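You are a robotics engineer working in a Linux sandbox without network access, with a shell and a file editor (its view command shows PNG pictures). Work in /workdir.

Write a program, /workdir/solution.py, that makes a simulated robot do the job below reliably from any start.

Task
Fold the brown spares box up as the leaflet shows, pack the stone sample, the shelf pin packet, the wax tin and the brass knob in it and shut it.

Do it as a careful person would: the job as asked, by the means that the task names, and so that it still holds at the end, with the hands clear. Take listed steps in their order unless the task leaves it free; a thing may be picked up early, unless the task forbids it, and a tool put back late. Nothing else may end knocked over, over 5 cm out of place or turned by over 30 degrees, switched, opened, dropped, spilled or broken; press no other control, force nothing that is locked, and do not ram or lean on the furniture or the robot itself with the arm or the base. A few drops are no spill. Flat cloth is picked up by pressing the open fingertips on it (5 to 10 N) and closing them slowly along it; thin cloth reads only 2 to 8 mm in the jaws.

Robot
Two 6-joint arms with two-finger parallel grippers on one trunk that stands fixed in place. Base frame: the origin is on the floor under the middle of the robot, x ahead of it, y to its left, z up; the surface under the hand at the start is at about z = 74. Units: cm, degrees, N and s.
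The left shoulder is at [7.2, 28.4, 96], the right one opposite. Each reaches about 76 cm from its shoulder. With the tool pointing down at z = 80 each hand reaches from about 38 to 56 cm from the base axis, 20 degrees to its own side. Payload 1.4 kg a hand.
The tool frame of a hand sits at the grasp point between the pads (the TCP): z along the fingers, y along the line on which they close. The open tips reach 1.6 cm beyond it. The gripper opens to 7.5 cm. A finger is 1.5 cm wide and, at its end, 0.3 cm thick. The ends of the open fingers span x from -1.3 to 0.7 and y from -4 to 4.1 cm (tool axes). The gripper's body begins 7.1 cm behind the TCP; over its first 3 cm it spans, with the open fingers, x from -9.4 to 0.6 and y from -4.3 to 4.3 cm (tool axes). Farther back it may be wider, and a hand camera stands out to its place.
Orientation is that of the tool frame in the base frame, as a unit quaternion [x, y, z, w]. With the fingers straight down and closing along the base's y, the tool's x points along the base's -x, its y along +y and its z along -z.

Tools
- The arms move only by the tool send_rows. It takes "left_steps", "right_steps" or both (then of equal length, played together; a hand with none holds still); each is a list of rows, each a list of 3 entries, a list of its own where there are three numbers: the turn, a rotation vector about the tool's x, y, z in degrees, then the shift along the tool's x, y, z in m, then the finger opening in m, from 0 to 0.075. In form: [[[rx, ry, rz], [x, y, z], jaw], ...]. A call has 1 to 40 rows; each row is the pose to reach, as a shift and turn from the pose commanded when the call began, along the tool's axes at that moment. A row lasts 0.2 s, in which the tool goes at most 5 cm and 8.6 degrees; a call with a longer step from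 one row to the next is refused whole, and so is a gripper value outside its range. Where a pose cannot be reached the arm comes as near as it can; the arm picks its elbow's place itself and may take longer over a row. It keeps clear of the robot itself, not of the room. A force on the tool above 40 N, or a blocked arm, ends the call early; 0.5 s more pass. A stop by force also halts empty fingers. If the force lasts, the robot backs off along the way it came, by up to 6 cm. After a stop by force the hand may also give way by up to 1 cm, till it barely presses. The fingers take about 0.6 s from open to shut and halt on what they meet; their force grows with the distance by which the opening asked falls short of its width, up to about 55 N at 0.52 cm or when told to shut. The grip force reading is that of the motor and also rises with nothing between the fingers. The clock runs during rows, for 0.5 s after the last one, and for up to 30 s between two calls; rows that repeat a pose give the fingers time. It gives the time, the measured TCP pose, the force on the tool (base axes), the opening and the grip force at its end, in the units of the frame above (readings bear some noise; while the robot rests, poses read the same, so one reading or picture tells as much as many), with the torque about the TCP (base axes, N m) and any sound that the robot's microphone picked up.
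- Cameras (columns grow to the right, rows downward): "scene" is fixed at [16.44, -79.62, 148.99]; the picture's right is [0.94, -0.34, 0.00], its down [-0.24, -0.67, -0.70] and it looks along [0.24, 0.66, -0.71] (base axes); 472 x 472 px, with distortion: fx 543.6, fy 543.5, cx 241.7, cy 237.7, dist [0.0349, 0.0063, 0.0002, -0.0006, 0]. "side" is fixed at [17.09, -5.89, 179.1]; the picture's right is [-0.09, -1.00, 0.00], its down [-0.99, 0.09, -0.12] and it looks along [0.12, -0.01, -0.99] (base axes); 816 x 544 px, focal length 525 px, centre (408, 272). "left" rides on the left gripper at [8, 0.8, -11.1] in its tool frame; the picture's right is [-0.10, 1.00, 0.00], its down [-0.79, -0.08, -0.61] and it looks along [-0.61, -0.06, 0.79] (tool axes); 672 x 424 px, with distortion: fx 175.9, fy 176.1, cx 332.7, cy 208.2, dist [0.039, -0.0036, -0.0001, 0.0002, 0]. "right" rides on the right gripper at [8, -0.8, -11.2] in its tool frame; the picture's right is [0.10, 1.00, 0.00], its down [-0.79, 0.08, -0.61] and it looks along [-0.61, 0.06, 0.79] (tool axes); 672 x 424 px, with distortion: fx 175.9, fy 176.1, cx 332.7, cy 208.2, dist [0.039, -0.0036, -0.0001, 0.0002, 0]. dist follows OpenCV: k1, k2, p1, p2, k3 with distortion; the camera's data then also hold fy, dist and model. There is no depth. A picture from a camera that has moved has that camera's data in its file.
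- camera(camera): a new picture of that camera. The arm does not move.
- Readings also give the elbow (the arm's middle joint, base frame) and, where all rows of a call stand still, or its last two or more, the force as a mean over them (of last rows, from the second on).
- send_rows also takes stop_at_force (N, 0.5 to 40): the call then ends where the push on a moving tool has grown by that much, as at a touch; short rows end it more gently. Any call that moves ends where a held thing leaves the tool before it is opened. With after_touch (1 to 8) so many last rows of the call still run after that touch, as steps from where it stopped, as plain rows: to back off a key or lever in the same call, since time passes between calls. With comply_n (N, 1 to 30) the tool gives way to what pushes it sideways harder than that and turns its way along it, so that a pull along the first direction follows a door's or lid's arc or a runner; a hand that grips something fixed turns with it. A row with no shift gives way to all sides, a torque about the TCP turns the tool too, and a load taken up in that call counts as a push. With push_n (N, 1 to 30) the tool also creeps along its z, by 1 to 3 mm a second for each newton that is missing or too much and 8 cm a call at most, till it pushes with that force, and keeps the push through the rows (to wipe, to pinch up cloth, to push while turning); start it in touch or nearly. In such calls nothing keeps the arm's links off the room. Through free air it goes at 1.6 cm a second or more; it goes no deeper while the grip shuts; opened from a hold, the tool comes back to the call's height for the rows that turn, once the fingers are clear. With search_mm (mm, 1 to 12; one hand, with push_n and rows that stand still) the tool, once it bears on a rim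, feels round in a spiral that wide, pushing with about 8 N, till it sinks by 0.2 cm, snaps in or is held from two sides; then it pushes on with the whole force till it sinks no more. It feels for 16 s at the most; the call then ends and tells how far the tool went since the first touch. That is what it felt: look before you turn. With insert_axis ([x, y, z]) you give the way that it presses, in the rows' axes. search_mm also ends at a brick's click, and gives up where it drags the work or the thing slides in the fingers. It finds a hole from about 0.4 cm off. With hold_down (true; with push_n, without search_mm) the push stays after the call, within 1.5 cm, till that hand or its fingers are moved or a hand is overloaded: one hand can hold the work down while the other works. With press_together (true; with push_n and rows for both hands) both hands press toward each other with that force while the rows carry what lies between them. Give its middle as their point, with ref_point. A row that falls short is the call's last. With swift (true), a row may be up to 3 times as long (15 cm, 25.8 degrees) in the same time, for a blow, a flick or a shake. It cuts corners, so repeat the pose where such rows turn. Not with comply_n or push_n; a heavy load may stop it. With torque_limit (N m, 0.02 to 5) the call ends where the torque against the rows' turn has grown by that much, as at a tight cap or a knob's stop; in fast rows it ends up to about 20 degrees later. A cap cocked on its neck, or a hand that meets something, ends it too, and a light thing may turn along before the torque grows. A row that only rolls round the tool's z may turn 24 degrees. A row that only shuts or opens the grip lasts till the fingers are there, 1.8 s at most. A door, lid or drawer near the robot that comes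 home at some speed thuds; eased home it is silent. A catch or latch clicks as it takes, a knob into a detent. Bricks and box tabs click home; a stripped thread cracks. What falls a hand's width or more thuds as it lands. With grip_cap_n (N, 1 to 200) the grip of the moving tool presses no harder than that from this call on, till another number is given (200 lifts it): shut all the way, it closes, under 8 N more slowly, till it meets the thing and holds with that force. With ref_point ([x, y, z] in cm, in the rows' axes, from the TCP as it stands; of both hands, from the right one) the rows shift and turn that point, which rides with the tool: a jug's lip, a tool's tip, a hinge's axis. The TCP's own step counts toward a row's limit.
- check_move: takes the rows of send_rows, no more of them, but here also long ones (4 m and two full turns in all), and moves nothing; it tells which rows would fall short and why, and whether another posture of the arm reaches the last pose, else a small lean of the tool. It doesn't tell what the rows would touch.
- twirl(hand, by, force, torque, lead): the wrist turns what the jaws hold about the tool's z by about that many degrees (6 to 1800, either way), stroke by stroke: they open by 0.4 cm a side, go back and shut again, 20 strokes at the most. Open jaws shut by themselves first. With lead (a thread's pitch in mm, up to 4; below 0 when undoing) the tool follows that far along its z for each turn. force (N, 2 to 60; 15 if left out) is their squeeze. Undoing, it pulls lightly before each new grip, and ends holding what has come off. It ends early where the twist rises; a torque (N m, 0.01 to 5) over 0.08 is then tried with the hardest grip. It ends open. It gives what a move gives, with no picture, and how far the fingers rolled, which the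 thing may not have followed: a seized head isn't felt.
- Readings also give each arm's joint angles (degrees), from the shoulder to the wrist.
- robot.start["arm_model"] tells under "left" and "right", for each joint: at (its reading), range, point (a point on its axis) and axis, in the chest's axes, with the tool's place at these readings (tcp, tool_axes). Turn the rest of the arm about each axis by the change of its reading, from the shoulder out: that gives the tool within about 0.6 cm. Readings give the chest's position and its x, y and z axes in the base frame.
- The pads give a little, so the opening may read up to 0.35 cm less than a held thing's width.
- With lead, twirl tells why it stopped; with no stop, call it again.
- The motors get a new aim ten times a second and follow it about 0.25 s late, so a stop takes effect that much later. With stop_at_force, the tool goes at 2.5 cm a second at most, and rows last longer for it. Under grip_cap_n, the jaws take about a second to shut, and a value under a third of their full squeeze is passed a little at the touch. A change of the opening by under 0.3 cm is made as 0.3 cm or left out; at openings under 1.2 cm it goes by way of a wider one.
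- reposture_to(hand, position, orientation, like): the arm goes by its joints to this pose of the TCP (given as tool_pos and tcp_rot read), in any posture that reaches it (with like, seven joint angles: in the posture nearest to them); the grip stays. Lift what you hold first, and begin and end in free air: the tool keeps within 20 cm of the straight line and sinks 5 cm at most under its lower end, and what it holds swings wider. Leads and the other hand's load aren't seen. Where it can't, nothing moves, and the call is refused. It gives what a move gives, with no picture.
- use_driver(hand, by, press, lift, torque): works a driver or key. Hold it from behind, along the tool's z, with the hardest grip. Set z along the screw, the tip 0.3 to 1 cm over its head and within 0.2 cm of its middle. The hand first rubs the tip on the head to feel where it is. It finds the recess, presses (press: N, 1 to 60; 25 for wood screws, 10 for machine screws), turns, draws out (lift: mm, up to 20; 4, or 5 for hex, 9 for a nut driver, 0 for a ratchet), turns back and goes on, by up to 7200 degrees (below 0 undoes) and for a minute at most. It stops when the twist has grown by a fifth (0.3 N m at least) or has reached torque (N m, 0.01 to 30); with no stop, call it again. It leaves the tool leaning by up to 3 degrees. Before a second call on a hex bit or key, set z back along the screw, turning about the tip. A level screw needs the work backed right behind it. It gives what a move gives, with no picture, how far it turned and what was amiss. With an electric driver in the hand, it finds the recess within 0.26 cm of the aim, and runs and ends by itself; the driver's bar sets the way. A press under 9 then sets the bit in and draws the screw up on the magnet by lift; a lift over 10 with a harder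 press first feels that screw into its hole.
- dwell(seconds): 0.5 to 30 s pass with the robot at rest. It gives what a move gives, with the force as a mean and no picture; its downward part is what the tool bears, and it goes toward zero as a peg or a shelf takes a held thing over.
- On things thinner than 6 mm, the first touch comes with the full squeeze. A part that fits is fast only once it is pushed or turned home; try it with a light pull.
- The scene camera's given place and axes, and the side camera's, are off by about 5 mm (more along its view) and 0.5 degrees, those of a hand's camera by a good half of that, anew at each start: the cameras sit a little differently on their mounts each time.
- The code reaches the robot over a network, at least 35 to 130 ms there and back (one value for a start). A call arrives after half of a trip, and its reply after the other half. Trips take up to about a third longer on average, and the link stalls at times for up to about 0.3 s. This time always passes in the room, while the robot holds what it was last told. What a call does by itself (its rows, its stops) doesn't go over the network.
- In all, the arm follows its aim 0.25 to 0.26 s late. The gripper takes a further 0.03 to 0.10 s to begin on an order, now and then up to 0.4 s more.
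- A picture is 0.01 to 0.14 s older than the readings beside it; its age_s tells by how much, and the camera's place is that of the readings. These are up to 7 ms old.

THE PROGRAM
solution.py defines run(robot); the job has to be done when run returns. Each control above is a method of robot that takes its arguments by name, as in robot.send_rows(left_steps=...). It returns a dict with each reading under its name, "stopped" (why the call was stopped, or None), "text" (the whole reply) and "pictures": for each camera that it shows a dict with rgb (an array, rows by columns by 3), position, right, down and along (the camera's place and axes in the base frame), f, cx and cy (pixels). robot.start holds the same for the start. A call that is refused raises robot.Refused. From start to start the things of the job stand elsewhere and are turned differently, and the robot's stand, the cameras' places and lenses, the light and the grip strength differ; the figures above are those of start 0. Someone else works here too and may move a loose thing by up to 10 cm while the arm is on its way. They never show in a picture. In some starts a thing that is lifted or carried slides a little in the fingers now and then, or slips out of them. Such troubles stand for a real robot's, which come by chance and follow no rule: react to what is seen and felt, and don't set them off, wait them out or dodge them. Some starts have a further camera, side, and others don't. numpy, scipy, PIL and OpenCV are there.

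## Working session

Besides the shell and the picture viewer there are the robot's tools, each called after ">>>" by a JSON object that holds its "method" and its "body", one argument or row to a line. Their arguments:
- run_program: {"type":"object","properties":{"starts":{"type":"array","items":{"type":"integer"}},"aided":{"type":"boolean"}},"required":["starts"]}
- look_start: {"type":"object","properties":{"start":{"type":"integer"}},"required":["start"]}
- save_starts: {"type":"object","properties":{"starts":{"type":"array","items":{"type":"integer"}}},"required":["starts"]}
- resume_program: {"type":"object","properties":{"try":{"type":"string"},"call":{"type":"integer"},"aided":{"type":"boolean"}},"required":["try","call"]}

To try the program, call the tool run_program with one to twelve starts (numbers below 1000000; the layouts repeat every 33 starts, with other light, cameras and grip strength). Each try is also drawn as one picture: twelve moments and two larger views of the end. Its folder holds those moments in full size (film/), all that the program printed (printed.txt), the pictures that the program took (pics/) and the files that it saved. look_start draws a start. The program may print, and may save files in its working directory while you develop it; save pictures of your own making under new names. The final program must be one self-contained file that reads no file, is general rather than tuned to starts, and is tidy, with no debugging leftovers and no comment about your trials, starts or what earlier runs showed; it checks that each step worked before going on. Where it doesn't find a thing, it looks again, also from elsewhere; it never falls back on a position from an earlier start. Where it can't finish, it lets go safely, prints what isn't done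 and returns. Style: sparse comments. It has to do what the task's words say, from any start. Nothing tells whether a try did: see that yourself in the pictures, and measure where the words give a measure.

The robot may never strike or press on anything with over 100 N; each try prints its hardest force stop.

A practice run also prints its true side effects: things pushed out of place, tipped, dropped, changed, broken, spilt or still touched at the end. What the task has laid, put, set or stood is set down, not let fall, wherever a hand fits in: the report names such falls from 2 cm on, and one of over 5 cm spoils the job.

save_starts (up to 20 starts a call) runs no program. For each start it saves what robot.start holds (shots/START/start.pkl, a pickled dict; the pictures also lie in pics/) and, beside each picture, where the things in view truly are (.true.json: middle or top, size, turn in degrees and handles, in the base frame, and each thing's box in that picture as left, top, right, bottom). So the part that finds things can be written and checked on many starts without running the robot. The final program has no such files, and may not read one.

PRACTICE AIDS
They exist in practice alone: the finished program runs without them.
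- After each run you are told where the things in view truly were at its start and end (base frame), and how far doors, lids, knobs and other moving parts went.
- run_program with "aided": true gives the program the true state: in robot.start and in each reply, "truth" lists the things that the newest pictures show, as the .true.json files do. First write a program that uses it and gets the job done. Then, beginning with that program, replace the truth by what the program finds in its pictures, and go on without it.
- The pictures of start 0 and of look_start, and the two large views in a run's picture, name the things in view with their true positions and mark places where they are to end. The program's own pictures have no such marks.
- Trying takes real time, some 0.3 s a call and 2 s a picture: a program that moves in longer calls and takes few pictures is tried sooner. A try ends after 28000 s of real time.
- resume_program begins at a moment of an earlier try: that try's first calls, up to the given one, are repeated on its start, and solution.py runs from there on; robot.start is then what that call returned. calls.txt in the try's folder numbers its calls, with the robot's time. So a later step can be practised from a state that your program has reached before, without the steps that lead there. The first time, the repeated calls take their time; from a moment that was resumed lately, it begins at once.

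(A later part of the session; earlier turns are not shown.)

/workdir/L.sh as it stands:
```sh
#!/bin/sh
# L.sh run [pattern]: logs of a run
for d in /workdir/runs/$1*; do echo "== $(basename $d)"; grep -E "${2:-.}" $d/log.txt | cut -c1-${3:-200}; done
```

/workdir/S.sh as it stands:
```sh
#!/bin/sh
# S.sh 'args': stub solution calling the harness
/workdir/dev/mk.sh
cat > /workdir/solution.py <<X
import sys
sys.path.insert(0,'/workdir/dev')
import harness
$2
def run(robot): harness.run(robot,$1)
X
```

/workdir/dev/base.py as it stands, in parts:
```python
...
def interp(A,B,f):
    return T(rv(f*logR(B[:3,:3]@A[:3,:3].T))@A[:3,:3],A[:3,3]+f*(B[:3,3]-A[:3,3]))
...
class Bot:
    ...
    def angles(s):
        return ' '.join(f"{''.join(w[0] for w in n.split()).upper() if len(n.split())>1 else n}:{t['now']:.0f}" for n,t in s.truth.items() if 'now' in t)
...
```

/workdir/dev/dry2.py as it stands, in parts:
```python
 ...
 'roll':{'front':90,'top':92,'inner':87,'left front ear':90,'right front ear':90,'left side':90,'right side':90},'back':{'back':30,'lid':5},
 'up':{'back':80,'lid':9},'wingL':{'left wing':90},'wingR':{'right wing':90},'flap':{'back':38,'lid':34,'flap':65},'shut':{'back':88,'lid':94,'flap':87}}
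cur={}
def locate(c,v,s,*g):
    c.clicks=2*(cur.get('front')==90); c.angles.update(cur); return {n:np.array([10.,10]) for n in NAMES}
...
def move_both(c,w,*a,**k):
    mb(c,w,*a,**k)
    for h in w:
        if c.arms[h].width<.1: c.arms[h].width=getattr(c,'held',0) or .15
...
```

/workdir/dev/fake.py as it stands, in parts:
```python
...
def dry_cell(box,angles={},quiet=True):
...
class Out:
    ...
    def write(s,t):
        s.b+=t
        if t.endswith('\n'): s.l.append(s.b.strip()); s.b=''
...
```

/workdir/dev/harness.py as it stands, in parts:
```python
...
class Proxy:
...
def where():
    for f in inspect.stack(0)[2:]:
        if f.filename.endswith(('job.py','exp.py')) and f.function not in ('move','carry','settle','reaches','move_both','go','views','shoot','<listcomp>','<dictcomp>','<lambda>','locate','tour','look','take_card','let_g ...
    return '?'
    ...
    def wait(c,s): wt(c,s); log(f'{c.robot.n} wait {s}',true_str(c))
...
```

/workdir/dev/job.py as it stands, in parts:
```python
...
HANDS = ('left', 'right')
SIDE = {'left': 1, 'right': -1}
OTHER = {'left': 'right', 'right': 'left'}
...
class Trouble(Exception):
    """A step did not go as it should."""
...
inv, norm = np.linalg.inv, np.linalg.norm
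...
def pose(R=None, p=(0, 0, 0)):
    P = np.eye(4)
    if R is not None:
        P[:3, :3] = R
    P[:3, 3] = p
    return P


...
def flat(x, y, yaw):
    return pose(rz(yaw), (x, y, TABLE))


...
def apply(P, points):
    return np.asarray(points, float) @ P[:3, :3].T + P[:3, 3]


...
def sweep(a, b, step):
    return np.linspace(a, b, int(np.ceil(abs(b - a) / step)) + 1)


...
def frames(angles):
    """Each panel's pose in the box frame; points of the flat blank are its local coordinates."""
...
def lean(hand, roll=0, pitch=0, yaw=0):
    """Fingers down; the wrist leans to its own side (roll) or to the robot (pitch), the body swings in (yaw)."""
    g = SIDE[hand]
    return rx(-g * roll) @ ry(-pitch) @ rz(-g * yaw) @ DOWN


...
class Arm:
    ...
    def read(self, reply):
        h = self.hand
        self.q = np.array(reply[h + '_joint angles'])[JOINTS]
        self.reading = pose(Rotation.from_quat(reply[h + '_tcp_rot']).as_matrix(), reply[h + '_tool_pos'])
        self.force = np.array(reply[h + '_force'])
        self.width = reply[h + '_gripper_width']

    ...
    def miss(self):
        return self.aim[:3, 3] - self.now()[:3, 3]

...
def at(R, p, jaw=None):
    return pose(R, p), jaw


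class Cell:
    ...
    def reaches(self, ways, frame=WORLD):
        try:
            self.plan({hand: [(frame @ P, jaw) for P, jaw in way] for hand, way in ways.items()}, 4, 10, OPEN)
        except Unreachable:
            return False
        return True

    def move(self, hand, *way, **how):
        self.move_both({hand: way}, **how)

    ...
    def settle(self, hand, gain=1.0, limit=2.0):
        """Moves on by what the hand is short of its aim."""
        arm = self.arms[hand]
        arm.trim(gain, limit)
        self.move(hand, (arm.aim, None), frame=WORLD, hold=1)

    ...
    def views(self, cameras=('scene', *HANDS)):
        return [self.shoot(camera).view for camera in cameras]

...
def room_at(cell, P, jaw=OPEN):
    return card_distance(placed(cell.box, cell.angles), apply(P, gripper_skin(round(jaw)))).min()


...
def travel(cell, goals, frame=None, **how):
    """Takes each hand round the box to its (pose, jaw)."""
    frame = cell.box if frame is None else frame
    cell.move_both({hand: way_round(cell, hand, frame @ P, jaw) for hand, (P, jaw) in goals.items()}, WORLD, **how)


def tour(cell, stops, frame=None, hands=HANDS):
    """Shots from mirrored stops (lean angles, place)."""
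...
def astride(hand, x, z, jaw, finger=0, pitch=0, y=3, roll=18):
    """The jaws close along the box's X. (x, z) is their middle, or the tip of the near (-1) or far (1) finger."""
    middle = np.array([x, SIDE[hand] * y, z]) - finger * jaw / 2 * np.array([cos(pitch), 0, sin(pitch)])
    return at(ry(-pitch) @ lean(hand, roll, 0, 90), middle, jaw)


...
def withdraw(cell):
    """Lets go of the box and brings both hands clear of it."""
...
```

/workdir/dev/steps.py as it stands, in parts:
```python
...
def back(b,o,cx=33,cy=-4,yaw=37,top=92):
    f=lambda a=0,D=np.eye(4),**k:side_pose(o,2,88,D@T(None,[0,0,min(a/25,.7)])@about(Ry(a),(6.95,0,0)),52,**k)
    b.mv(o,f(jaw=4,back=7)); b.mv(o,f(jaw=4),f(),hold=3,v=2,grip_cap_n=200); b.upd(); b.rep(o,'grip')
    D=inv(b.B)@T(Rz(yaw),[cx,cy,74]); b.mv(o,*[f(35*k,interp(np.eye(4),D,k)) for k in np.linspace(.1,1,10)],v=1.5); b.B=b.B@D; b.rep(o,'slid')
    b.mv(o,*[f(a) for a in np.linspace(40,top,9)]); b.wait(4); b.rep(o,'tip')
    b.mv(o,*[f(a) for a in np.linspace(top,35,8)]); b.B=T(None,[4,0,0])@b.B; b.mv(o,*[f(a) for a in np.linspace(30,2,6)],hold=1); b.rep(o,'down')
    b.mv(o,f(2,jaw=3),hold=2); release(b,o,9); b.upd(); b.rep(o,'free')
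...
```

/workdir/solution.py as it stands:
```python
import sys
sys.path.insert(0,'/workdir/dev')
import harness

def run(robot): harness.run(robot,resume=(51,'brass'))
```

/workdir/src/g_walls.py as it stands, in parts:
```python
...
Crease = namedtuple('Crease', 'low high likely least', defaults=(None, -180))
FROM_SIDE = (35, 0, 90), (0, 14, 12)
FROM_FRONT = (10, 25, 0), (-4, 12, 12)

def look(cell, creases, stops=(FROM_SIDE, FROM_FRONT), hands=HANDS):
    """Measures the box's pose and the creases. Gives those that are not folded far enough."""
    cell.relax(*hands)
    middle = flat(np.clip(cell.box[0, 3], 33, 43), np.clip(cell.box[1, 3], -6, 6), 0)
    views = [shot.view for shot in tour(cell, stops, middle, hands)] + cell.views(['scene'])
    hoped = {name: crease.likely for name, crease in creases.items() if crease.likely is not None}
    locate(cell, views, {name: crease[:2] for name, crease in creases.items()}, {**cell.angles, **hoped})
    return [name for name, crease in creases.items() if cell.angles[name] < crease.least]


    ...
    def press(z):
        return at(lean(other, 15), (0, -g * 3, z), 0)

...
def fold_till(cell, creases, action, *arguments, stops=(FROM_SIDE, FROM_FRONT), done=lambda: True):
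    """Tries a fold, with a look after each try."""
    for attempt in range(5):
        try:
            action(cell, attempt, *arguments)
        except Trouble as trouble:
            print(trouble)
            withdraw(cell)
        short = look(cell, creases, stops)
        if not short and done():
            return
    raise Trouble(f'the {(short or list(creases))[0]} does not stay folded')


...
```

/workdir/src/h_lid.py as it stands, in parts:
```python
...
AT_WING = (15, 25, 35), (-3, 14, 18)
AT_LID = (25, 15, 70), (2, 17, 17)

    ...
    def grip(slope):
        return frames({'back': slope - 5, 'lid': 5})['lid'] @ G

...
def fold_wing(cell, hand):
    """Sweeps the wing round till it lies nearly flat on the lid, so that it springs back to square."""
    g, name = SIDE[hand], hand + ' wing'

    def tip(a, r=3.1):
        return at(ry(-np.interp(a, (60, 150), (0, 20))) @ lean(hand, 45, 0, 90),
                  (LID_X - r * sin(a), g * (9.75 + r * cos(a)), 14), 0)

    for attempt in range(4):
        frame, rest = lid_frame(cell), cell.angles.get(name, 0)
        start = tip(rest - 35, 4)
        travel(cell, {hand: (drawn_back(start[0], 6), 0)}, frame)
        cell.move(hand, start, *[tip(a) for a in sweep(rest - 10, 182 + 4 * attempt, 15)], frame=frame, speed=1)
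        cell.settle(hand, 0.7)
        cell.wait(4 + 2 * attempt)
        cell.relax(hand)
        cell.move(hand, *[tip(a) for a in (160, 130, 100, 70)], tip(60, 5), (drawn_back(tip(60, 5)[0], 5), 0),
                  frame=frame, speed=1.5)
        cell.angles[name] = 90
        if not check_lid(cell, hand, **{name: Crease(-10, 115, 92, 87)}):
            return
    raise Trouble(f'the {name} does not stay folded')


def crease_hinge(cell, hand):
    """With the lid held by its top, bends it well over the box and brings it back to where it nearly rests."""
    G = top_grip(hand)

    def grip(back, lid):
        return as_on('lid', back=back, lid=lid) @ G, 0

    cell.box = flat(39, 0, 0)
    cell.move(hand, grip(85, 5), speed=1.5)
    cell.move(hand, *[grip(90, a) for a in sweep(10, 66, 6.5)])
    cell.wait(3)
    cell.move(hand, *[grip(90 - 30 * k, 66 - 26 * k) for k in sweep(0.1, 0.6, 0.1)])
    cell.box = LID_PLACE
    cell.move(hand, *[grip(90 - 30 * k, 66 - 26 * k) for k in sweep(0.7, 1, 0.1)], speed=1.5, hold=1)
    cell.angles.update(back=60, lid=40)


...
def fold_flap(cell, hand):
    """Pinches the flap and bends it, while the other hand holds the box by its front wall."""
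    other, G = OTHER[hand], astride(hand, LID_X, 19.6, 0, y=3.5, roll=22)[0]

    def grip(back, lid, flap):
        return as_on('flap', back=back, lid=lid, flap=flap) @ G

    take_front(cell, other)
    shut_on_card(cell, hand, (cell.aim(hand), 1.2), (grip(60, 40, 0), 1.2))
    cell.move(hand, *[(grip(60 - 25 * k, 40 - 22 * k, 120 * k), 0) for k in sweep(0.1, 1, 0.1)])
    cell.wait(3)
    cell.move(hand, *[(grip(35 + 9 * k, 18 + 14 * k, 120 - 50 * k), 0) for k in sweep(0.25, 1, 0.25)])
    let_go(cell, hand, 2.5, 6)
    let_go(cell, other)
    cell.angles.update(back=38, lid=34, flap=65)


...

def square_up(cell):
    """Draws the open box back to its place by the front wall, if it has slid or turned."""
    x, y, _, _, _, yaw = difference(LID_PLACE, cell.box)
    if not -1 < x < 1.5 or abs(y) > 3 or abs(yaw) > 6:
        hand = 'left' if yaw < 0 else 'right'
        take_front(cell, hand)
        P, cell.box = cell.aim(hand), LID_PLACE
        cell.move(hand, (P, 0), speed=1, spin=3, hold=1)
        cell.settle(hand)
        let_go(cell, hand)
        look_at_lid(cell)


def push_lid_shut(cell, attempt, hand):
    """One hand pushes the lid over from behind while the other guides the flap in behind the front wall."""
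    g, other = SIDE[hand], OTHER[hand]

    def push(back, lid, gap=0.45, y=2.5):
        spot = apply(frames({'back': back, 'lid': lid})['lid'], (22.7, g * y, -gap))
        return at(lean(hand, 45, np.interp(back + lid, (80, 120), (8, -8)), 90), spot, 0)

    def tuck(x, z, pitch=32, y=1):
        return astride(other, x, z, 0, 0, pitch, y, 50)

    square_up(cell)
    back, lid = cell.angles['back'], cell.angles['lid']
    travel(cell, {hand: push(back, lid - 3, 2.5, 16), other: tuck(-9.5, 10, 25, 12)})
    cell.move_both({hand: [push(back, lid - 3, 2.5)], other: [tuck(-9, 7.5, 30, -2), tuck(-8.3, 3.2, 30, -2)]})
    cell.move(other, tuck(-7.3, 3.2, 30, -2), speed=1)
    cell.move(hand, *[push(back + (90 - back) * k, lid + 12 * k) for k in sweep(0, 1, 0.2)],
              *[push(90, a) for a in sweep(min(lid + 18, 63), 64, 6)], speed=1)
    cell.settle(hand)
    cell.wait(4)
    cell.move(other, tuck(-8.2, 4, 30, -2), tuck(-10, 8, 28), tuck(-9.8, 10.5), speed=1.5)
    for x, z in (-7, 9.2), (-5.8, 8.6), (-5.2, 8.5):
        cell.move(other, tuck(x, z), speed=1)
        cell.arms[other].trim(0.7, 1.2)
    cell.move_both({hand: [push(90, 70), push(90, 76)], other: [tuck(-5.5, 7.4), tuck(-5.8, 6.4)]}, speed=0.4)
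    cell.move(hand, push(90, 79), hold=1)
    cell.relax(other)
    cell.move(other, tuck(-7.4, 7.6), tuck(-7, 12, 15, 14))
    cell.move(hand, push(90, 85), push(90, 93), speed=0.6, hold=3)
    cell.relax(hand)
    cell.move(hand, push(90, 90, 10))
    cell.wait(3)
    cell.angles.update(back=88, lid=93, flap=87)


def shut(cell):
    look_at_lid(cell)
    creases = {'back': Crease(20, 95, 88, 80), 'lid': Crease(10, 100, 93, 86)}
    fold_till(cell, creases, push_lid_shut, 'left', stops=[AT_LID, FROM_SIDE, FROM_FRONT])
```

>>> {"method": "resume_program", "body": {
  "try": "051_start27",
  "call": 418,
  "aided": true
}}

```text
start 27: the program ran to its end; ended at 870 s after 49 calls; force stops 0; side effects: spares flap is still touched; picture: runs/052_start27/film.png
truly, at the start (base frame, cm): brown spares box middle [44.7, 9.8, 74.1], turned -81.0 degrees; stone sample middle [55.1, 30.5, 74.9], turned 66.0 degrees; brown spares box inside top [44.8, 9.9, 74.2], turned -81.0 degrees; shelf pin packet middle [69.1, 31.5, 74.9], turned -98.0 degrees; wax tin middle [54.6, -15.6, 74.9], turned 160.0 degrees; brass knob middle [39.7, -14.7, 75.0], turned 29.0 degrees; brown spares box right front ear middle [37.1, -4.2, 74.1], turned to -0.0 degrees (shut 90.0, open 0.0); brown spares box left front ear middle [33.2, 20.9, 74.1], turned to -0.0 degrees (shut 90.0, open 0.0); brown spares box right side middle [46.6, -2.7, 74.1], turned to 0.0 degrees (shut 90.0, open 0.0); brown spares box left side middle [42.7, 22.4, 74.1], turned to 0.0 degrees (shut 90.0, open 0.0); brown spares box inner wall middle [29.7, 7.5, 74.1], turned to -0.0 degrees (shut 90.0, open 0.0); brown spares box wall top middle [32.4, 7.9, 74.1], turned to -0.0 degrees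 (shut 90.0, open 0.0); brown spares box front wall middle [35.2, 8.4, 74.1], turned to -0.0 degrees (shut 90.0, open 0.0); brown spares box left back ear middle [52.1, 23.8, 74.1], turned to 0.0 degrees (shut 90.0, open 0.0); brown spares box right back ear middle [56.0, -1.2, 74.1], turned to 0.0 degrees (shut 90.0, open 0.0); brown spares box back wall middle [54.1, 11.3, 74.1], turned to -0.0 degrees (shut 90.0, open 0.0)
truly, at the end (base frame, cm): brown spares box middle [42.9, 3.3, 74.1], turned -53.0 degrees; stone sample middle [42.0, 8.3, 75.1], turned 35.0 degrees; brown spares box inside top [42.9, 3.4, 74.2], turned -53.0 degrees; shelf pin packet middle [38.5, 5.1, 75.1], turned -56.0 degrees; wax tin middle [47.4, 0.4, 75.1], turned -23.0 degrees; brass knob middle [42.6, -1.8, 75.2], turned 32.0 degrees; brown spares box left lid wing middle [38.3, 12.3, 83.1], turned to 86.2 degrees (shut 90.0, open 0.0); brown spares box left side middle [36.8, 11.4, 76.7], turned to 89.5 degrees (shut 90.0, open 0.0); brown spares box left front ear middle [33.1, 5.0, 76.7], turned to 89.6 degrees (shut 90.0, open 0.0); brown spares box lid flap middle [40.6, 1.6, 90.1], turned to 20.9 degrees (shut 90.0, open 0.0); brown spares box wall top middle [37.5, -0.7, 79.3], turned to 91.5 degrees (shut 90.0, open 0.0); brown spares box lid middle [45.6, 5.4, 84.2], turned to 51.5 degrees (shut 90.0, open 0.0); brown spares box left back ear middle [43.8, 13.3, 76.7], turned to 89.1 degrees (shut 90.0, open 0.0); brown spares box front wall middle [37.3, -0.9, 76.7], turned to 89.5 degrees (shut 90.0, open 0.0); brown spares box inner wall middle [37.7, -0.6, 76.7], turned to 87.7 degrees (shut 90.0, open 0.0); brown spares box right lid wing middle [50.2, -3.4, 83.1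], turned to 88.2 degrees (shut 90.0, open 0.0)
truly, parts that move: brown spares box right front ear turns from 90 (shut) to 0 (open) degrees: -0 at the start, -0 to 90.8 on the way, 89.6 at the end; brown spares box left front ear turns from 90 (shut) to 0 (open) degrees: -0 at the start, -0 to 90.7 on the way, 89.6 at the end; brown spares box right side turns from 90 (shut) to 0 (open) degrees: 0 at the start, 0 to 90.1 on the way, 90.1 at the end; brown spares box left side turns from 90 (shut) to 0 (open) degrees: 0 at the start, 0 to 89.9 on the way, 89.5 at the end; brown spares box inner wall turns from 90 (shut) to 0 (open) degrees: -0 at the start, -0 to 90.1 on the way, 87.7 at the end; brown spares box wall top turns from 90 (shut) to 0 (open) degrees: -0 at the start, -0 to 91.5 on the way, 91.5 at the end; brown spares box front wall turns from 90 (shut) to 0 (open) degrees: -0 at the start, -0 to 90.5 on the way, 89.5 at the end; brown spares box left back ear turns from 90 (shut) to 0 (open) degrees: 0 at the start, 0 to 94.8 on the way, 89.1 at the end
shut: the box is not seen well enough
FAILED Trouble('the box is not seen well enough')
```

```bash
cd /workdir; ./L.sh 052 . 170 | head -60
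```

```text
== 052_start27
425 SEEN look_at_lid:1650 36.5,0.0,-0.4 err -0.9,-0.8,-0.4 sup 508/617 back:35[35](40/50) lid:35[35](30/32) flap:62[64](55/60) LW:86[85](48/50) RW:92[90](32/37)
426 travel:916 L -6.7,10.7,9.3 e-0.0,0.1,-0.0 w5.12 F[-3  1 -1] | 37.4,0.8,0 RFE:90 LFE:90 RS:89 LS:89 inner:90 top:89 front:90 LBE:86 RBE:86 back:35 LW:85 flap:64 lid:35
427 take_front:1627 L -6.3,5.8,2.8 e0.3,-0.2,0.0 w0.62 F[0 0 3] | 37.5,0.7,0 
428 square_up:1716 L -6.9,5.9,2.8 e-0.3,-0.1,0.0 w0.59 F[-4  2  2] | 38.6,0.7,0 
429 square_up:1717 L -6.8,6.0,2.8 e-0.2,-0.0,0.0 w0.59 F[-4  0  3] | 38.7,0.7,0 
430 square_up:1718 L -6.9,5.9,2.9 e-0.2,-0.1,0.1 w3.01 F[0 0 0] | 38.7,0.7,0 
431 square_up:1718 L -6.6,10.5,9.3 e0.1,-0.1,-0.0 w3.01 F[ 1 -1 -1] | 38.7,0.7,0 
438 SEEN look_at_lid:1650 37.8,-0.0,-0.9 err -0.9,-0.7,-0.9 sup 509/623 back:35[35](41/50) lid:35[35](31/33) flap:61[64](50/58) LW:86[85](49/51) RW:92[90](31/37)
439 travel:916 L 17.9,16.0,11.7 e0.1,0.0,0.0 w0.00 F[-5  0  1] R -9.6,-12.1,9.8 e-0.1,-0.1,-0.2 w1.49 F[-2  0  2] | 38.7,0.7,0 
440 push_lid_shut:1736 L 17.9,2.4,11.9 e0.1,-0.1,0.2 w0.00 F[-5  2  0] R -8.6,1.9,2.8 e-0.3,-0.1,-0.4 w0.00 F[-1 -2  2] | 38.4,0.3,-3 lid:40
441 push_lid_shut:1737 R -7.5,2.2,3.2 e-0.2,0.2,-0.0 w0.00 F[-3 -2  2] | 38.5,0.3,-3 
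442 push_lid_shut:1738 L 2.4,1.0,12.4 e4.6,-1.5,1.9 w0.00 F[ 8  3 11] | 38.4,0.2,-3 LBE:92 back:76 lid:52
443 push_lid_shut:1740 L 1.3,1.1,12.0 e3.5,-1.4,1.6 w0.00 F[ 9  2 12] | 37.7,0.3,-6 LBE:95
444 wait 4 | 38.0,0.9,6 LBE:89 back:87 LW:88 flap:47 lid:59
445 push_lid_shut:1742 R -9.9,-0.9,10.4 e-0.1,0.1,-0.1 w0.00 F[ 1  2 -2] | 37.9,1.6,12 back:90 flap:19 lid:64
446 push_lid_shut:1744 R -8.2,-1.4,8.1 e-1.2,-0.4,-1.1 w0.00 F[-6 -3  1] | 38.4,1.8,15 back:86 flap:39 lid:70
447 push_lid_shut:1744 R -6.7,-1.7,7.6 e-0.9,-0.7,-1.0 w0.00 F[-8 -7 -2] | 39.6,2.1,20 flap:46
448 push_lid_shut:1744 R -6.4,-1.7,7.1 e-1.2,-0.7,-1.4 w0.00 F[-8 -5 -1] | 39.6,2.1,20 flap:52
449 push_lid_shut:1746 L -2.8,2.7,8.1 e0.3,0.2,-0.3 w0.00 F[3 2 6] R -7.3,-2.0,4.7 e-1.5,-1.0,-1.7 w0.00 F[-4 -3  1] | 39.6,2.1,20 flap:41 lid:80
450 push_lid_shut:1747 L -3.7,3.0,7.2 e-0.5,0.5,-0.7 w0.00 F[2 1 3] | 41.0,4.2,28 flap:-0 lid:86
451 push_lid_shut:1749 R -6.1,-13.9,12.3 e0.9,0.1,0.3 w0.00 F[ 0  1 -1] | 41.0,4.3,29 back:90 flap:16
452 push_lid_shut:1750 L -4.7,1.6,5.8 e-1.1,-0.9,0.5 w0.00 F[ 1  1 11] | 40.9,3.9,30 top:92 flap:-0 lid:89
453 push_lid_shut:1752 L -3.2,2.2,15.5 e0.4,-0.3,0.1 w0.00 F[ 0  0 -2] | 40.9,3.9,30 flap:17 lid:57
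454 wait 3 | 40.9,3.9,30 
locate:952 <- locate:64 <- look:1266 <- fold_till:1469 <- shut:1760 <- carry_out:1795 Trouble('the box is not seen well enough')
STATE fail call 464 t 860 | 42.8,3.3,37 RFE:90 LFE:90 RS:90 LS:90 inner:88 top:92 front:90 LBE:89 RBE:86 back:80 LW:86 flap:20 lid:51 RW:88
END t 860 real 178 calls 467
```

View /workdir/runs/052_start27/film.png

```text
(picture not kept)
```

```bash
cd /workdir; python3 - <<'E'
p='/workdir/src/h_lid.py'; s=open(p).read()
s=s.replace("Crease(-10, 115, 92, 87)","Crease(-10, 115, 93, 89)")
s=s.replace("sweep(10, 66, 6.5)","sweep(10, 58, 6.5)").replace("66 - 26 * k","58 - 20 * k")
s=s.replace("cell.angles.update(back=60, lid=40)","cell.angles.update(back=60, lid=38)").replace("grip(60, 40, 0)","grip(60, 38, 0)").replace("40 - 22 * k","38 - 20 * k").replace("18 + 14 * k","18 + 11 * k")
s=s.replace("cell.angles.update(back=38, lid=34, flap=65)","cell.angles.update(back=36, lid=30, flap=65)")
s=s.replace("""        spot = apply(frames({'back': back, 'lid': lid})['lid'], (22.7, g * y, -gap))
""","""        along = np.interp(lid, (42, 62), (19, 22.7))
        spot = apply(frames({'back': back, 'lid': lid})['lid'], (along, g * y, -gap))
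""")
s=s.replace("push(back, lid - 3, 2.5, 16)","push(back, lid - 3, 3.5, 16)").replace("[push(back, lid - 3, 2.5)]","[push(back, lid - 3, 3.5)]")
s=s.replace("""    cell.move(hand, *[push(back + (90 - back) * k, lid + 12 * k) for k in sweep(0, 1, 0.2)],
              *[push(90, a) for a in sweep(min(lid + 18, 63), 64, 6)], speed=1)
    cell.settle(hand)
""","""    press(*[push(back + (90 - back) * k, lid + 10 * k, 2.5 - 2.05 * min(2 * k, 1)) for k in sweep(0, 1, 0.17)])
    press(*[push(90, a) for a in sweep(min(lid + 15, 63), 64, 5)])
    cell.settle(hand)
""")
s=s.replace("""    square_up(cell)
    back, lid""","""    def press(*way):
        cell.move(hand, *way, speed=0.8, hold=1)
        if norm(cell.arms[hand].miss()) > 1.8:
            raise Trouble('the lid jams')

    square_up(cell)
    back, lid""")
s=s.replace("    cell.move(hand, push(90, 79), hold=1)\n","    press(push(90, 79))\n").replace("    cell.move(hand, push(90, 85), push(90, 93), speed=0.6, hold=3)\n","    press(push(90, 85), push(90, 93))\n    cell.wait(3)\n")
s=s.replace("""    creases = {'back': Crease(20, 95, 88, 80), 'lid': Crease(10, 100, 93, 86)}
    fold_till(cell, creases, push_lid_shut, 'left', stops=[AT_LID, FROM_SIDE, FROM_FRONT])""","""    creases = {'back': Crease(20, 95, 88, 80), 'lid': Crease(10, 100, 93, 86), 'flap': Crease(0, 110, 87)}
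    fold_till(cell, creases, push_lid_shut, 'left', stops=[FROM_AFAR, AT_LID, AT_WING])""")
s=s.replace("AT_LID = (","FROM_AFAR = (45, 5, 80), (-1, 21, 9)\nAT_LID = (")
s=s.replace("    cell.wait(3)\n    cell.angles.update(back=88, lid=93, flap=87)\n","    cell.wait(3)\n")
open(p,'w').write(s)
p='/workdir/src/g_walls.py'; s=open(p).read()
s=s.replace("""def look(cell, creases, stops=(FROM_SIDE, FROM_FRONT), hands=HANDS):""","""def measure(cell, creases, views):
    hoped = {name: crease.likely for name, crease in creases.items() if crease.likely is not None}
    locate(cell, views, {name: crease[:2] for name, crease in creases.items()}, {**cell.angles, **hoped})


def look(cell, creases, stops=(FROM_SIDE, FROM_FRONT), hands=HANDS):""")
s=s.replace("""    views = [shot.view for shot in tour(cell, stops, middle, hands)] + cell.views(['scene'])
    hoped = {name: crease.likely for name, crease in creases.items() if crease.likely is not None}
    locate(cell, views, {name: crease[:2] for name, crease in creases.items()}, {**cell.angles, **hoped})
""","""    measure(cell, creases, [shot.view for shot in tour(cell, stops, middle, hands)] + cell.views(['scene']))
""")
s=s.replace("""            withdraw(cell)
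        short""","""            withdraw(cell)
            with suppress(Trouble):
                measure(cell, creases, cell.views())
        short""")
open(p,'w').write(s)
E
sed -i "s/'look','take_card'/'look','measure','travel','press','take_card'/" dev/harness.py
./S.sh "resume=(51,'up')"; cd dev; sed -i "s/'back':38,'lid':34/'back':35,'lid':28/" dry2.py; python3 dry2.py shut shut 37.5;  python3 dry2.py shut shut 39.7 -1 3; python3 dry2.py flap flap 34
```

```text
shut 45
shut 46
flap 38
```

>>> {"method": "resume_program", "body": {
  "try": "051_start27",
  "call": 308,
  "aided": true
}}

```text
start 27: the program ran to its end; ended at 1126 s after 314 calls; force stops 0; side effects: none; picture: runs/053_start27/film.png
truly, at the start (base frame, cm): brown spares box middle [44.7, 9.8, 74.1], turned -81.0 degrees; stone sample middle [55.1, 30.5, 74.9], turned 66.0 degrees; brown spares box inside top [44.8, 9.9, 74.2], turned -81.0 degrees; shelf pin packet middle [69.1, 31.5, 74.9], turned -98.0 degrees; wax tin middle [54.6, -15.6, 74.9], turned 160.0 degrees; brass knob middle [39.7, -14.7, 75.0], turned 29.0 degrees; brown spares box right front ear middle [37.1, -4.2, 74.1], turned to -0.0 degrees (shut 90.0, open 0.0); brown spares box left front ear middle [33.2, 20.9, 74.1], turned to -0.0 degrees (shut 90.0, open 0.0); brown spares box right side middle [46.6, -2.7, 74.1], turned to 0.0 degrees (shut 90.0, open 0.0); brown spares box left side middle [42.7, 22.4, 74.1], turned to 0.0 degrees (shut 90.0, open 0.0); brown spares box inner wall middle [29.7, 7.5, 74.1], turned to -0.0 degrees (shut 90.0, open 0.0); brown spares box wall top middle [32.4, 7.9, 74.1], turned to -0.0 degrees (shut 90.0, open 0.0); brown spares box front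 wall middle [35.2, 8.4, 74.1], turned to -0.0 degrees (shut 90.0, open 0.0); brown spares box left back ear middle [52.1, 23.8, 74.1], turned to 0.0 degrees (shut 90.0, open 0.0); brown spares box right back ear middle [56.0, -1.2, 74.1], turned to 0.0 degrees (shut 90.0, open 0.0); brown spares box back wall middle [54.1, 11.3, 74.1], turned to -0.0 degrees (shut 90.0, open 0.0)
truly, at the end (base frame, cm): brown spares box middle [38.6, -1.4, 74.1], turned -108.0 degrees; stone sample middle [41.7, 3.1, 75.1], turned -18.0 degrees; brown spares box inside top [38.7, -1.4, 74.2], turned -108.0 degrees; shelf pin packet middle [36.8, 4.9, 75.1], turned -109.0 degrees; wax tin middle [38.8, -7.0, 75.1], turned -72.0 degrees; brass knob middle [33.6, -5.4, 75.2], turned -18.0 degrees; brown spares box right side middle [35.4, -11.0, 76.7], turned to 89.8 degrees (shut 90.0, open 0.0); brown spares box right lid wing middle [49.0, -14.9, 83.4], turned to 95.3 degrees (shut 90.0, open 0.0); brown spares box right back ear middle [42.8, -10.5, 76.7], turned to 85.9 degrees (shut 90.0, open 0.0); brown spares box right front ear middle [29.9, -6.1, 76.7], turned to 89.6 degrees (shut 90.0, open 0.0); brown spares box left side middle [41.7, 8.2, 76.7], turned to 89.9 degrees (shut 90.0, open 0.0); brown spares box wall top middle [32.1, 0.8, 79.3], turned to 94.3 degrees (shut 90.0, open 0.0); brown spares box inner wall middle [32.4, 0.7, 76.7], turned to 84.9 degrees (shut 90.0, open 0.0); brown spares box front wall middle [31.9, 0.8, 76.7], turned to 89.5 degrees (shut 90.0, open 0.0); brown spares box lid flap middle [56.3, -7.2, 89.2], turned to 61.7 degrees (shut 90.0, open 0.0); brown spares box lid middle [53.3, -6.2, 81.9], turned to 22.3 degrees (shut 90.0,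 open 0.0)
truly, parts that move: brown spares box right front ear turns from 90 (shut) to 0 (open) degrees: -0 at the start, -0 to 90 on the way, 89.6 at the end; brown spares box left front ear turns from 90 (shut) to 0 (open) degrees: -0 at the start, -0 to 89.6 on the way, 89.6 at the end; brown spares box right side turns from 90 (shut) to 0 (open) degrees: 0 at the start, 0 to 90.2 on the way, 89.8 at the end; brown spares box left side turns from 90 (shut) to 0 (open) degrees: 0 at the start, 0 to 90.5 on the way, 89.9 at the end; brown spares box inner wall turns from 90 (shut) to 0 (open) degrees: -0 at the start, -0 to 92.1 on the way, 84.9 at the end; brown spares box wall top turns from 90 (shut) to 0 (open) degrees: -0 at the start, -0 to 94.3 on the way, 94.3 at the end; brown spares box front wall turns from 90 (shut) to 0 (open) degrees: -0 at the start, -0 to 90.4 on the way, 89.5 at the end; brown spares box left back ear turns from 90 (shut) to 0 (open) degrees: 0 at the start, 0 to 93.4 on the way, 86 at the end
shut: the back does not stay folded
FAILED Trouble('the back does not stay folded')
```

```bash
cd /workdir; ./L.sh 053 . 175 | grep -E "SEEN|>>|wing|push_lid|square|wait|set_down|THING" | cut -c1-175 | head -90
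```

```text
314 fold_wing:1602 L 10.6,17.1,18.2 e0.1,-0.2,0.2 w0.00 F[-4 -1  0] | 34.3,0.8,1 t2 
315 fold_wing:1603 L 7.5,7.0,13.4 e-0.8,0.3,-0.5 w0.00 F[-5  2 -1] | 35.2,0.5,-1 t1 LW:149
316 fold_wing:1604 L 8.1,6.7,13.8 e-0.1,0.0,-0.1 w0.00 F[-4  2  0] | 35.4,0.6,-1 t1 LW:160
317 wait 4 | 35.4,0.6,-1 t1 
318 fold_wing:1607 L 4.0,15.8,17.6 e0.1,0.0,0.0 w0.00 F[ 0  0 -2] | 35.3,0.7,-1 t2 LW:93
323 SEEN check_lid:1573 34.3,0.1,-1.2 err -0.9,-0.6,-1.2 sup 224/267 back:79[80](12/13) lid:8[8](4/4) LW:96[93](39/41)
323 SEEN wingL 34.3,0.1,-1.2 err -0.9,-0.6,-1.2
STATE wingL call 323 t 613 | 35.2,0.7,0 t2 RFE:90 LFE:90 RS:89 LS:89 inner:91 top:88 front:90 LBE:89 RBE:89 back:80 LW:93 lid:8
329 fold_wing:1602 R 10.7,-17.4,17.9 e-0.1,-0.2,-0.1 w0.00 F[-3  0  0] | 35.0,0.6,0 t1 
330 fold_wing:1603 R 7.7,-7.0,13.4 e-0.7,-0.4,-0.5 w0.00 F[-6 -2 -1] | 35.8,0.8,1 t1 RW:154
331 fold_wing:1604 R 8.3,-6.7,13.8 e-0.1,-0.1,-0.1 w0.00 F[-5 -2 -1] | 35.9,0.8,1 t1 RW:164
332 wait 4 | 35.9,0.8,1 t1 
333 fold_wing:1607 R 4.3,-15.8,17.6 e0.2,0.0,0.0 w0.00 F[ 0  0 -3] | 35.9,0.7,1 t1 RW:95
338 SEEN check_lid:1573 34.9,-0.1,-0.0 err -0.9,-0.8,-1.0 sup 252/281 back:79[79](15/17) lid:8[8](5/5) RW:97[95](39/40)
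338 SEEN wingR 34.9,-0.1,-0.0 err -0.9,-0.8,-1.0
STATE wingR call 338 t 642 | 35.8,0.7,1 t1 RFE:90 LFE:90 RS:89 LS:89 inner:91 top:88 front:90 LBE:89 RBE:89 back:79 LW:93 lid:8 RW:95
341 wait 3 | 40.1,0.6,0 t6 LBE:90 back:90 flap:1 RW:95
348 wait 3 | 39.6,0.8,0 lid:33
360 SEEN look_at_lid:1656 38.8,-0.1,-0.7 err -0.9,-0.8,-0.7 sup 471/576 back:39[40](28/34) lid:27[26](25/27) flap:63[64](47/48) LW:95[93](47/51) RW:96[95](31/35)
360 SEEN flap 38.8,-0.1,-0.7 err -0.9,-0.8,-0.7
   THING sample 48.1,33.8,4 err -0.1,-0.9 0
   THING sample 48.1,33.6,3 err -0.1,-1.0 -1
370 set_down:1098 L 2.2,5.2,0.7 e0.1,-0.0,0.0 w4.96 F[-1 -1 -1] | 39.7,0.7,0 
371 set_down:1100 L 2.3,5.1,0.7 e0.2,-0.1,0.0 w5.86 F[-3  3  1] | 39.7,0.7,0 
372 set_down:1102 L 2.0,5.3,6.5 e-0.1,0.1,-0.1 w5.86 F[ 0 -1 -1] | 39.7,0.7,0 
   THING sample 41.2,4.4,90 err -0.5,-1.4 0
375 SEEN stone 38.8,-0.1,-0.7 err -0.9,-0.8,-0.7
   THING packet 36.9,30.0,1 err -0.4,-0.5 0
   THING packet 36.9,29.8,180 err -0.4,-0.7 -1
385 set_down:1098 L -3.4,5.2,0.8 e-0.1,0.0,0.1 w5.30 F[0 0 4] | 39.7,0.7,0 
386 set_down:1100 L -3.4,5.2,0.7 e-0.1,0.0,0.0 w6.20 F[-2  2  2] | 39.7,0.7,0 
387 set_down:1102 L -3.4,5.4,6.6 e-0.1,0.2,-0.1 w6.20 F[ 1  0 -2] | 39.7,0.7,0 
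   THING packet 35.9,5.4,-1 err -0.6,-0.7 -1
390 SEEN pin 38.8,-0.1,-0.7 err -0.9,-0.8,-0.7
   THING tin 37.8,-30.3,-9 err -1.6,-0.9 0
   THING tin 37.8,-30.3,-2 err -1.6,-0.9 0
400 set_down:1098 R 2.1,-5.3,0.9 e-0.0,-0.1,0.2 w4.90 F[1 3 4] | 39.7,0.7,0 
401 set_down:1100 R 2.3,-5.3,0.8 e0.2,-0.1,0.1 w5.80 F[-2 -1  1] | 39.7,0.7,0 
402 set_down:1102 R 2.1,-5.3,6.7 e-0.0,-0.1,0.0 w5.80 F[ 0  1 -2] | 39.7,0.7,0 
   THING tin 41.0,-5.3,-2 err -0.8,-0.5 0
405 SEEN wax 38.8,-0.1,-0.7 err -0.9,-0.8,-0.7
   THING knob 48.2,-26.5,13 err -1.2,-1.1 0
   THING knob 48.2,-26.4,13 err -1.2,-1.0 0
415 set_down:1098 R -3.3,-5.0,1.3 e-0.0,0.2,-0.0 w1.67 F[0 0 2] | 39.7,0.7,0 
416 set_down:1100 R -3.4,-5.0,1.2 e-0.1,0.2,-0.1 w2.57 F[1 0 2] | 39.7,0.7,0 
417 set_down:1102 R -3.4,-5.4,7.4 e-0.1,-0.2,0.1 w2.57 F[ 0 -1 -2] | 39.7,0.7,0 
   THING knob 35.5,-5.4,-9 err -1.1,-0.6 0
420 SEEN brass 38.8,-0.1,-0.7 err -0.9,-0.8,-0.7
427 SEEN look_at_lid:1656 38.8,-0.1,-0.7 err -0.9,-0.8,-0.7 sup 450/581 back:39[40](29/35) lid:27[26](23/26) flap:63[64](47/49) LW:95[93](48/52) RW:97[95](31/36)
428 push_lid_shut:1747 L 17.3,16.0,7.8 e-0.0,-0.0,-0.0 w2.70 F[0 0 1] R -9.5,-12.1,9.9 e-0.0,-0.1,-0.1 w1.08 F[-1  0  1] | 39.7,0.7,0 
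429 push_lid_shut:1748 L 17.4,2.4,8.0 e0.1,-0.1,0.1 w0.00 F[ 0 -1  1] R -8.7,1.8,2.9 e-0.4,-0.2,-0.3 w0.00 F[-3 -1  1] | 38.3,-1.5,-19 LW:96
430 push_lid_shut:1749 R -7.3,2.0,3.3 e-0.0,0.0,0.1 w0.00 F[-2 -1  2] | 39.6,-1.8,-20 
431 push_lid_shut:1750 L 3.2,2.5,10.9 e-0.0,-0.0,-0.2 w0.00 F[ 6 -1 -1] | 39.6,-1.8,-20 back:34 LW:93
432 push_lid_shut:1751 L -2.2,2.5,10.2 e0.1,0.0,-0.2 w0.00 F[ 4 -1 -1] | 39.6,-1.8,-20 
433 push_lid_shut:1752 L -2.4,2.5,10.3 e-0.1,0.0,-0.1 w0.00 F[ 0  0 -2] | 39.6,-1.8,-20 
434 wait 4 | 39.6,-1.8,-20 
435 push_lid_shut:1754 R -9.8,-0.9,10.6 e0.0,0.1,0.1 w0.00 F[ 1  1 -2] | 39.6,-1.8,-20 
436 push_lid_shut:1756 R -7.0,-1.0,9.2 e0.0,-0.0,0.0 w0.00 F[-3 -1  2] | 39.6,-1.8,-20 
437 push_lid_shut:1756 R -5.8,-0.9,8.7 e0.0,0.1,0.1 w0.00 F[-2 -1  1] | 39.6,-1.8,-20 
438 push_lid_shut:1756 R -5.2,-1.0,8.5 e-0.0,0.0,0.0 w0.00 F[-2 -1  2] | 39.6,-1.8,-20 
439 push_lid_shut:1758 L -3.2,2.5,8.5 e-0.1,0.0,0.1 w0.00 F[0 2 1] R -5.9,-1.2,6.2 e-0.1,-0.2,-0.2 w0.00 F[0 0 2] | 39.6,-1.8,-20 
440 push_lid_shut:1759 L -3.3,2.5,7.9 e-0.1,0.0,0.1 w0.00 F[0 1 2] | 39.6,-1.8,-20 
441 push_lid_shut:1761 R -6.8,-14.0,12.1 e0.2,-0.0,0.1 w0.00 F[ 0  0 -2] | 39.6,-1.8,-20 
442 push_lid_shut:1762 L -3.6,2.5,5.4 e-0.1,-0.0,0.1 w0.00 F[0 0 2] | 39.6,-1.8,-20 
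443 wait 3 | 39.6,-1.8,-20 
444 push_lid_shut:1765 L -3.2,2.4,15.4 e0.3,-0.1,-0.1 w0.00 F[ 1 -2 -1] | 39.6,-1.8,-20 
445 wait 3 | 39.6,-1.8,-20 
455 SEEN fold_till:1474 38.6,-2.6,-20.7 err -0.6,-1.0,-0.7 sup 589/745 back:33[34](37/45) lid:26[24](28/30) flap:62[63](46/48)
458 square_up:1722 L -6.8,5.9,2.7 e-0.1,-0.1,-0.1 w0.59 F[ 2 -2 -2] | 38.8,0.5,0 
459 square_up:1723 L -6.6,6.2,2.8 e0.0,0.2,0.0 w0.59 F[ 0 -1 -5] | 38.9,0.8,0 
460 square_up:1724 L -6.7,6.2,2.7 e-0.0,0.2,-0.1 w3.01 F[0 0 1] | 38.9,0.8,0 
461 square_up:1724 L -6.1,10.4,9.4 e0.6,-0.2,0.0 w3.01 F[ 0  0 -2] | 38.9,0.8,0 
468 SEEN look_at_lid:1656 38.0,0.1,-0.9 err -0.9,-0.7,-0.9 sup 471/603 back:33[34](28/35) lid:25[24](23/29) flap:63[63](50/56) LW:95[93](48/52) RW:97[95](37/38)
469 push_lid_shut:1747 L 18.4,16.1,6.6 e0.3,0.1,0.1 w0.00 F[-5 -1  1] R -9.6,-12.2,9.8 e-0.1,-0.2,-0.2 w1.49 F[1 0 1] | 38.9,0.8,0 lid:24
470 push_lid_shut:1748 L 18.2,2.5,6.6 e0.1,-0.0,0.0 w0.00 F[-5  2  1] R -8.6,1.8,2.8 e-0.3,-0.2,-0.4 w0.00 F[-3 -1  2] | 37.6,-1.3,-19 LW:96 flap:62
471 push_lid_shut:1749 R -7.3,2.2,3.3 e-0.0,0.2,0.1 w0.00 F[-2 -1  3] | 38.6,-1.5,-20 
472 push_lid_shut:1750 L 3.3,2.6,11.0 e-0.2,0.1,-0.2 w0.00 F[ 4 -1 -1] | 38.6,-1.5,-20 LW:93
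473 push_lid_shut:1751 L -2.2,2.5,10.3 e0.0,-0.0,-0.1 w0.00 F[ 3 -1  0] | 38.6,-1.5,-20 
474 push_lid_shut:1752 L -2.3,2.5,10.3 e-0.1,0.0,-0.1 w0.00 F[ 3  0 -1] | 38.6,-1.5,-20 
475 wait 4 | 38.6,-1.5,-20 
476 push_lid_shut:1754 R -9.8,-0.9,10.6 e0.0,0.1,0.1 w0.00 F[ 1  2 -2] | 38.6,-1.5,-20 
477 push_lid_shut:1756 R -6.9,-1.0,9.3 e0.1,0.0,0.1 w0.00 F[-1 -1  1] | 38.6,-1.5,-20 
478 push_lid_shut:1756 R -5.8,-1.0,8.7 e0.0,-0.0,0.1 w0.00 F[-1 -1  1] | 38.6,-1.5,-20 
479 push_lid_shut:1756 R -5.2,-1.0,8.5 e0.0,0.0,0.0 w0.00 F[-2 -2  2] | 38.6,-1.5,-20 
480 push_lid_shut:1758 L -3.2,2.5,8.5 e-0.0,-0.0,0.1 w0.00 F[0 1 2] R -5.9,-1.1,6.3 e-0.1,-0.1,-0.1 w0.00 F[1 1 3] | 38.6,-1.5,-20 
481 push_lid_shut:1759 L -3.2,2.5,7.9 e0.0,-0.0,0.0 w0.00 F[0 1 2] | 38.6,-1.5,-20 
482 push_lid_shut:1761 R -6.1,-14.0,12.4 e0.9,0.0,0.4 w0.00 F[ 1  1 -2] | 38.6,-1.5,-20 
483 push_lid_shut:1762 L -3.5,2.5,5.3 e0.0,0.0,-0.0 w0.00 F[0 0 1] | 38.6,-1.5,-20 
484 wait 3 | 38.6,-1.5,-20 
485 push_lid_shut:1765 L -3.3,2.3,15.3 e0.3,-0.2,-0.1 w0.00 F[ 0  0 -3] | 38.6,-1.5,-20 
```

```bash
cd /workdir; python3 - <<'E'
p='/workdir/src/h_lid.py'; s=open(p).read()
a=s.index("def push_lid_shut("); b=s.index("    cell.settle(hand)\n    cell.wait(4)")
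s=s[:a]+'''def push_lid_shut(cell, attempt, hand):
    """One hand pushes the lid over from behind; the other stops the box, then guides the flap in."""
    g, other = SIDE[hand], OTHER[hand]

    def behind(y):
        x, _, z = apply(frames(cell.angles)['lid'], (25.35, 0, 0))
        return at(lean(hand, 45, 18, 90), (x + 2.5, g * y, z - 1.6), 0)

    def push(back, lid, gap=0.45):
        along = np.interp(lid, (44, 62), (19.5, 22.7))
        return at(lean(hand, 45, -8, 90), apply(frames({'back': back, 'lid': lid})['lid'], (along, g * 2.5, -gap)), 0)

    def tuck(x, z, pitch=32, y=1):
        return astride(other, x, z, 0, 0, pitch, y, 50)

    def press(*way):
        cell.move(hand, *way, speed=0.8, hold=1)
        if norm(cell.arms[hand].miss()) > 1.8:
            raise Trouble('the lid jams')

    square_up(cell)
    lid = cell.angles['lid']
    travel(cell, {hand: behind(15), other: tuck(-9.5, 10, 25, 12)})
    cell.move_both({hand: [behind(2.5)], other: [tuck(-9, 7.5, 30, -2), tuck(-8.3, 3.2, 30, -2)]}, speed=2)
    cell.move(other, tuck(-7.3, 3.2, 30, -2), speed=1)
    press(push(65, max(lid, 38)), push(78, max(lid, 42)), push(90, max(lid, 46)))
    press(*[push(90, a) for a in sweep(np.clip(lid, 50, 63), 64, 5)])
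'''+s[b:]
s=s.replace("sweep(10, 58, 6.5)","sweep(10, 61, 6.5)").replace("58 - 20 * k","61 - 23 * k")
open(p,'w').write(s)
E
./S.sh "resume=(53,'brass')"; cd dev; python3 dry2.py shut shut 37.5;  python3 dry2.py shut shut 39.7 -1 3; python3 - <<'E'
from fake import *
for A in ({'back':39,'lid':27,'flap':63},{'back':33,'lid':24,'flap':63},{'back':35,'lid':35,'flap':55},{'back':50,'lid':52,'flap':60}):
    c=dry_cell(flat(39.5,0,0),A); x,_,z=apply(frames(A)['lid'],(25.35,0,0))
    W=[(pose(lean('left',45,18,90),(x+2.5,y,z-1.6)),0) for y in (15,10,6,2.5)]
    print(round(x,1),[round(job.room_at(c,c.box@P,0),1) for P,_ in W],c.reaches({'left':W},c.box))
E
```

```text
shut 47 NEAR push_lid_shut:1751 0.1 NEAR push_lid_shut:1752 0.5 NEAR push_lid_shut:1753 0.6
shut 47 NEAR push_lid_shut:1751 0.1 NEAR push_lid_shut:1752 0.5 NEAR push_lid_shut:1753 0.6
16.5 [np.float64(2.9), np.float64(1.4), np.float64(0.1), np.float64(0.0)] True
18.6 [np.float64(3.0), np.float64(1.4), np.float64(0.1), np.float64(0.0)] True
15.8 [np.float64(2.8), np.float64(1.4), np.float64(0.1), np.float64(0.0)] True
7.7 [np.float64(1.9), np.float64(0.8), np.float64(0.3), np.float64(0.3)] True
```

>>> {"method": "resume_program", "body": {
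  "try": "053_start27",
  "call": 420,
  "aided": true
}}

```text
start 27: the program ran to its end; ended at 1076 s after 182 calls; force stops 0; side effects: none; picture: runs/054_start27/film.png
truly, at the start (base frame, cm): brown spares box middle [44.7, 9.8, 74.1], turned -81.0 degrees; stone sample middle [55.1, 30.5, 74.9], turned 66.0 degrees; brown spares box inside top [44.8, 9.9, 74.2], turned -81.0 degrees; shelf pin packet middle [69.1, 31.5, 74.9], turned -98.0 degrees; wax tin middle [54.6, -15.6, 74.9], turned 160.0 degrees; brass knob middle [39.7, -14.7, 75.0], turned 29.0 degrees; brown spares box right front ear middle [37.1, -4.2, 74.1], turned to -0.0 degrees (shut 90.0, open 0.0); brown spares box left front ear middle [33.2, 20.9, 74.1], turned to -0.0 degrees (shut 90.0, open 0.0); brown spares box right side middle [46.6, -2.7, 74.1], turned to 0.0 degrees (shut 90.0, open 0.0); brown spares box left side middle [42.7, 22.4, 74.1], turned to 0.0 degrees (shut 90.0, open 0.0); brown spares box inner wall middle [29.7, 7.5, 74.1], turned to -0.0 degrees (shut 90.0, open 0.0); brown spares box wall top middle [32.4, 7.9, 74.1], turned to -0.0 degrees (shut 90.0, open 0.0); brown spares box front wall middle [35.2, 8.4, 74.1], turned to -0.0 degrees (shut 90.0, open 0.0); brown spares box left back ear middle [52.1, 23.8, 74.1], turned to 0.0 degrees (shut 90.0, open 0.0); brown spares box right back ear middle [56.0, -1.2, 74.1], turned to 0.0 degrees (shut 90.0, open 0.0); brown spares box back wall middle [54.1, 11.3, 74.1], turned to -0.0 degrees (shut 90.0, open 0.0)
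truly, at the end (base frame, cm): brown spares box middle [39.7, 2.1, 74.1], turned -71.0 degrees; stone sample middle [41.3, 5.6, 75.1], turned 0.0 degrees; brown spares box inside top [39.8, 2.2, 74.2], turned -71.0 degrees; shelf pin packet middle [36.2, 6.5, 75.1], turned -89.0 degrees; wax tin middle [41.2, -4.9, 75.1], turned -52.0 degrees; brass knob middle [37.1, -4.4, 75.2], turned 7.0 degrees; brown spares box left lid wing middle [46.2, 14.7, 85.0], turned to 92.8 degrees (shut 90.0, open 0.0); brown spares box left side middle [36.3, 11.7, 76.7], turned to 89.8 degrees (shut 90.0, open 0.0); brown spares box lid flap middle [51.2, 6.2, 92.3], turned to 51.2 degrees (shut 90.0, open 0.0); brown spares box right side middle [43.1, -7.4, 76.7], turned to 89.6 degrees (shut 90.0, open 0.0); brown spares box wall top middle [33.3, -0.1, 79.3], turned to 94.3 degrees (shut 90.0, open 0.0); brown spares box left back ear middle [43.7, 11.3, 76.7], turned to 87.2 degrees (shut 90.0, open 0.0); brown spares box right lid wing middle [52.6, -3.5, 85.0], turned to 95.2 degrees (shut 90.0, open 0.0); brown spares box lid middle [51.1, 6.2, 84.2], turned to 32.8 degrees (shut 90.0, open 0.0); brown spares box front wall middle [33.1, -0.2, 76.7], turned to 89.5 degrees (shut 90.0, open 0.0); brown spares box inner wall middle [33.6, 0.0, 76.7], turned to 84.9 degrees (shut 90.0, open 0.0)
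truly, parts that move: brown spares box right front ear turns from 90 (shut) to 0 (open) degrees: -0 at the start, -0 to 89.6 on the way, 89.6 at the end; brown spares box left front ear turns from 90 (shut) to 0 (open) degrees: -0 at the start, -0 to 89.6 on the way, 89.6 at the end; brown spares box right side turns from 90 (shut) to 0 (open) degrees: 0 at the start, 0 to 90.2 on the way, 89.6 at the end; brown spares box left side turns from 90 (shut) to 0 (open) degrees: 0 at the start, 0 to 90.5 on the way, 89.8 at the end; brown spares box inner wall turns from 90 (shut) to 0 (open) degrees: -0 at the start, -0 to 92.1 on the way, 84.9 at the end; brown spares box wall top turns from 90 (shut) to 0 (open) degrees: -0 at the start, -0 to 94.3 on the way, 94.3 at the end; brown spares box front wall turns from 90 (shut) to 0 (open) degrees: -0 at the start, -0 to 90 on the way, 89.5 at the end; brown spares box left back ear turns from 90 (shut) to 0 (open) degrees: 0 at the start, 0 to 93.4 on the way, 87.2 at the end
the lid jams
the lid jams
the lid jams
the lid jams
the lid jams
shut: the back does not stay folded
FAILED Trouble('the back does not stay folded')
```

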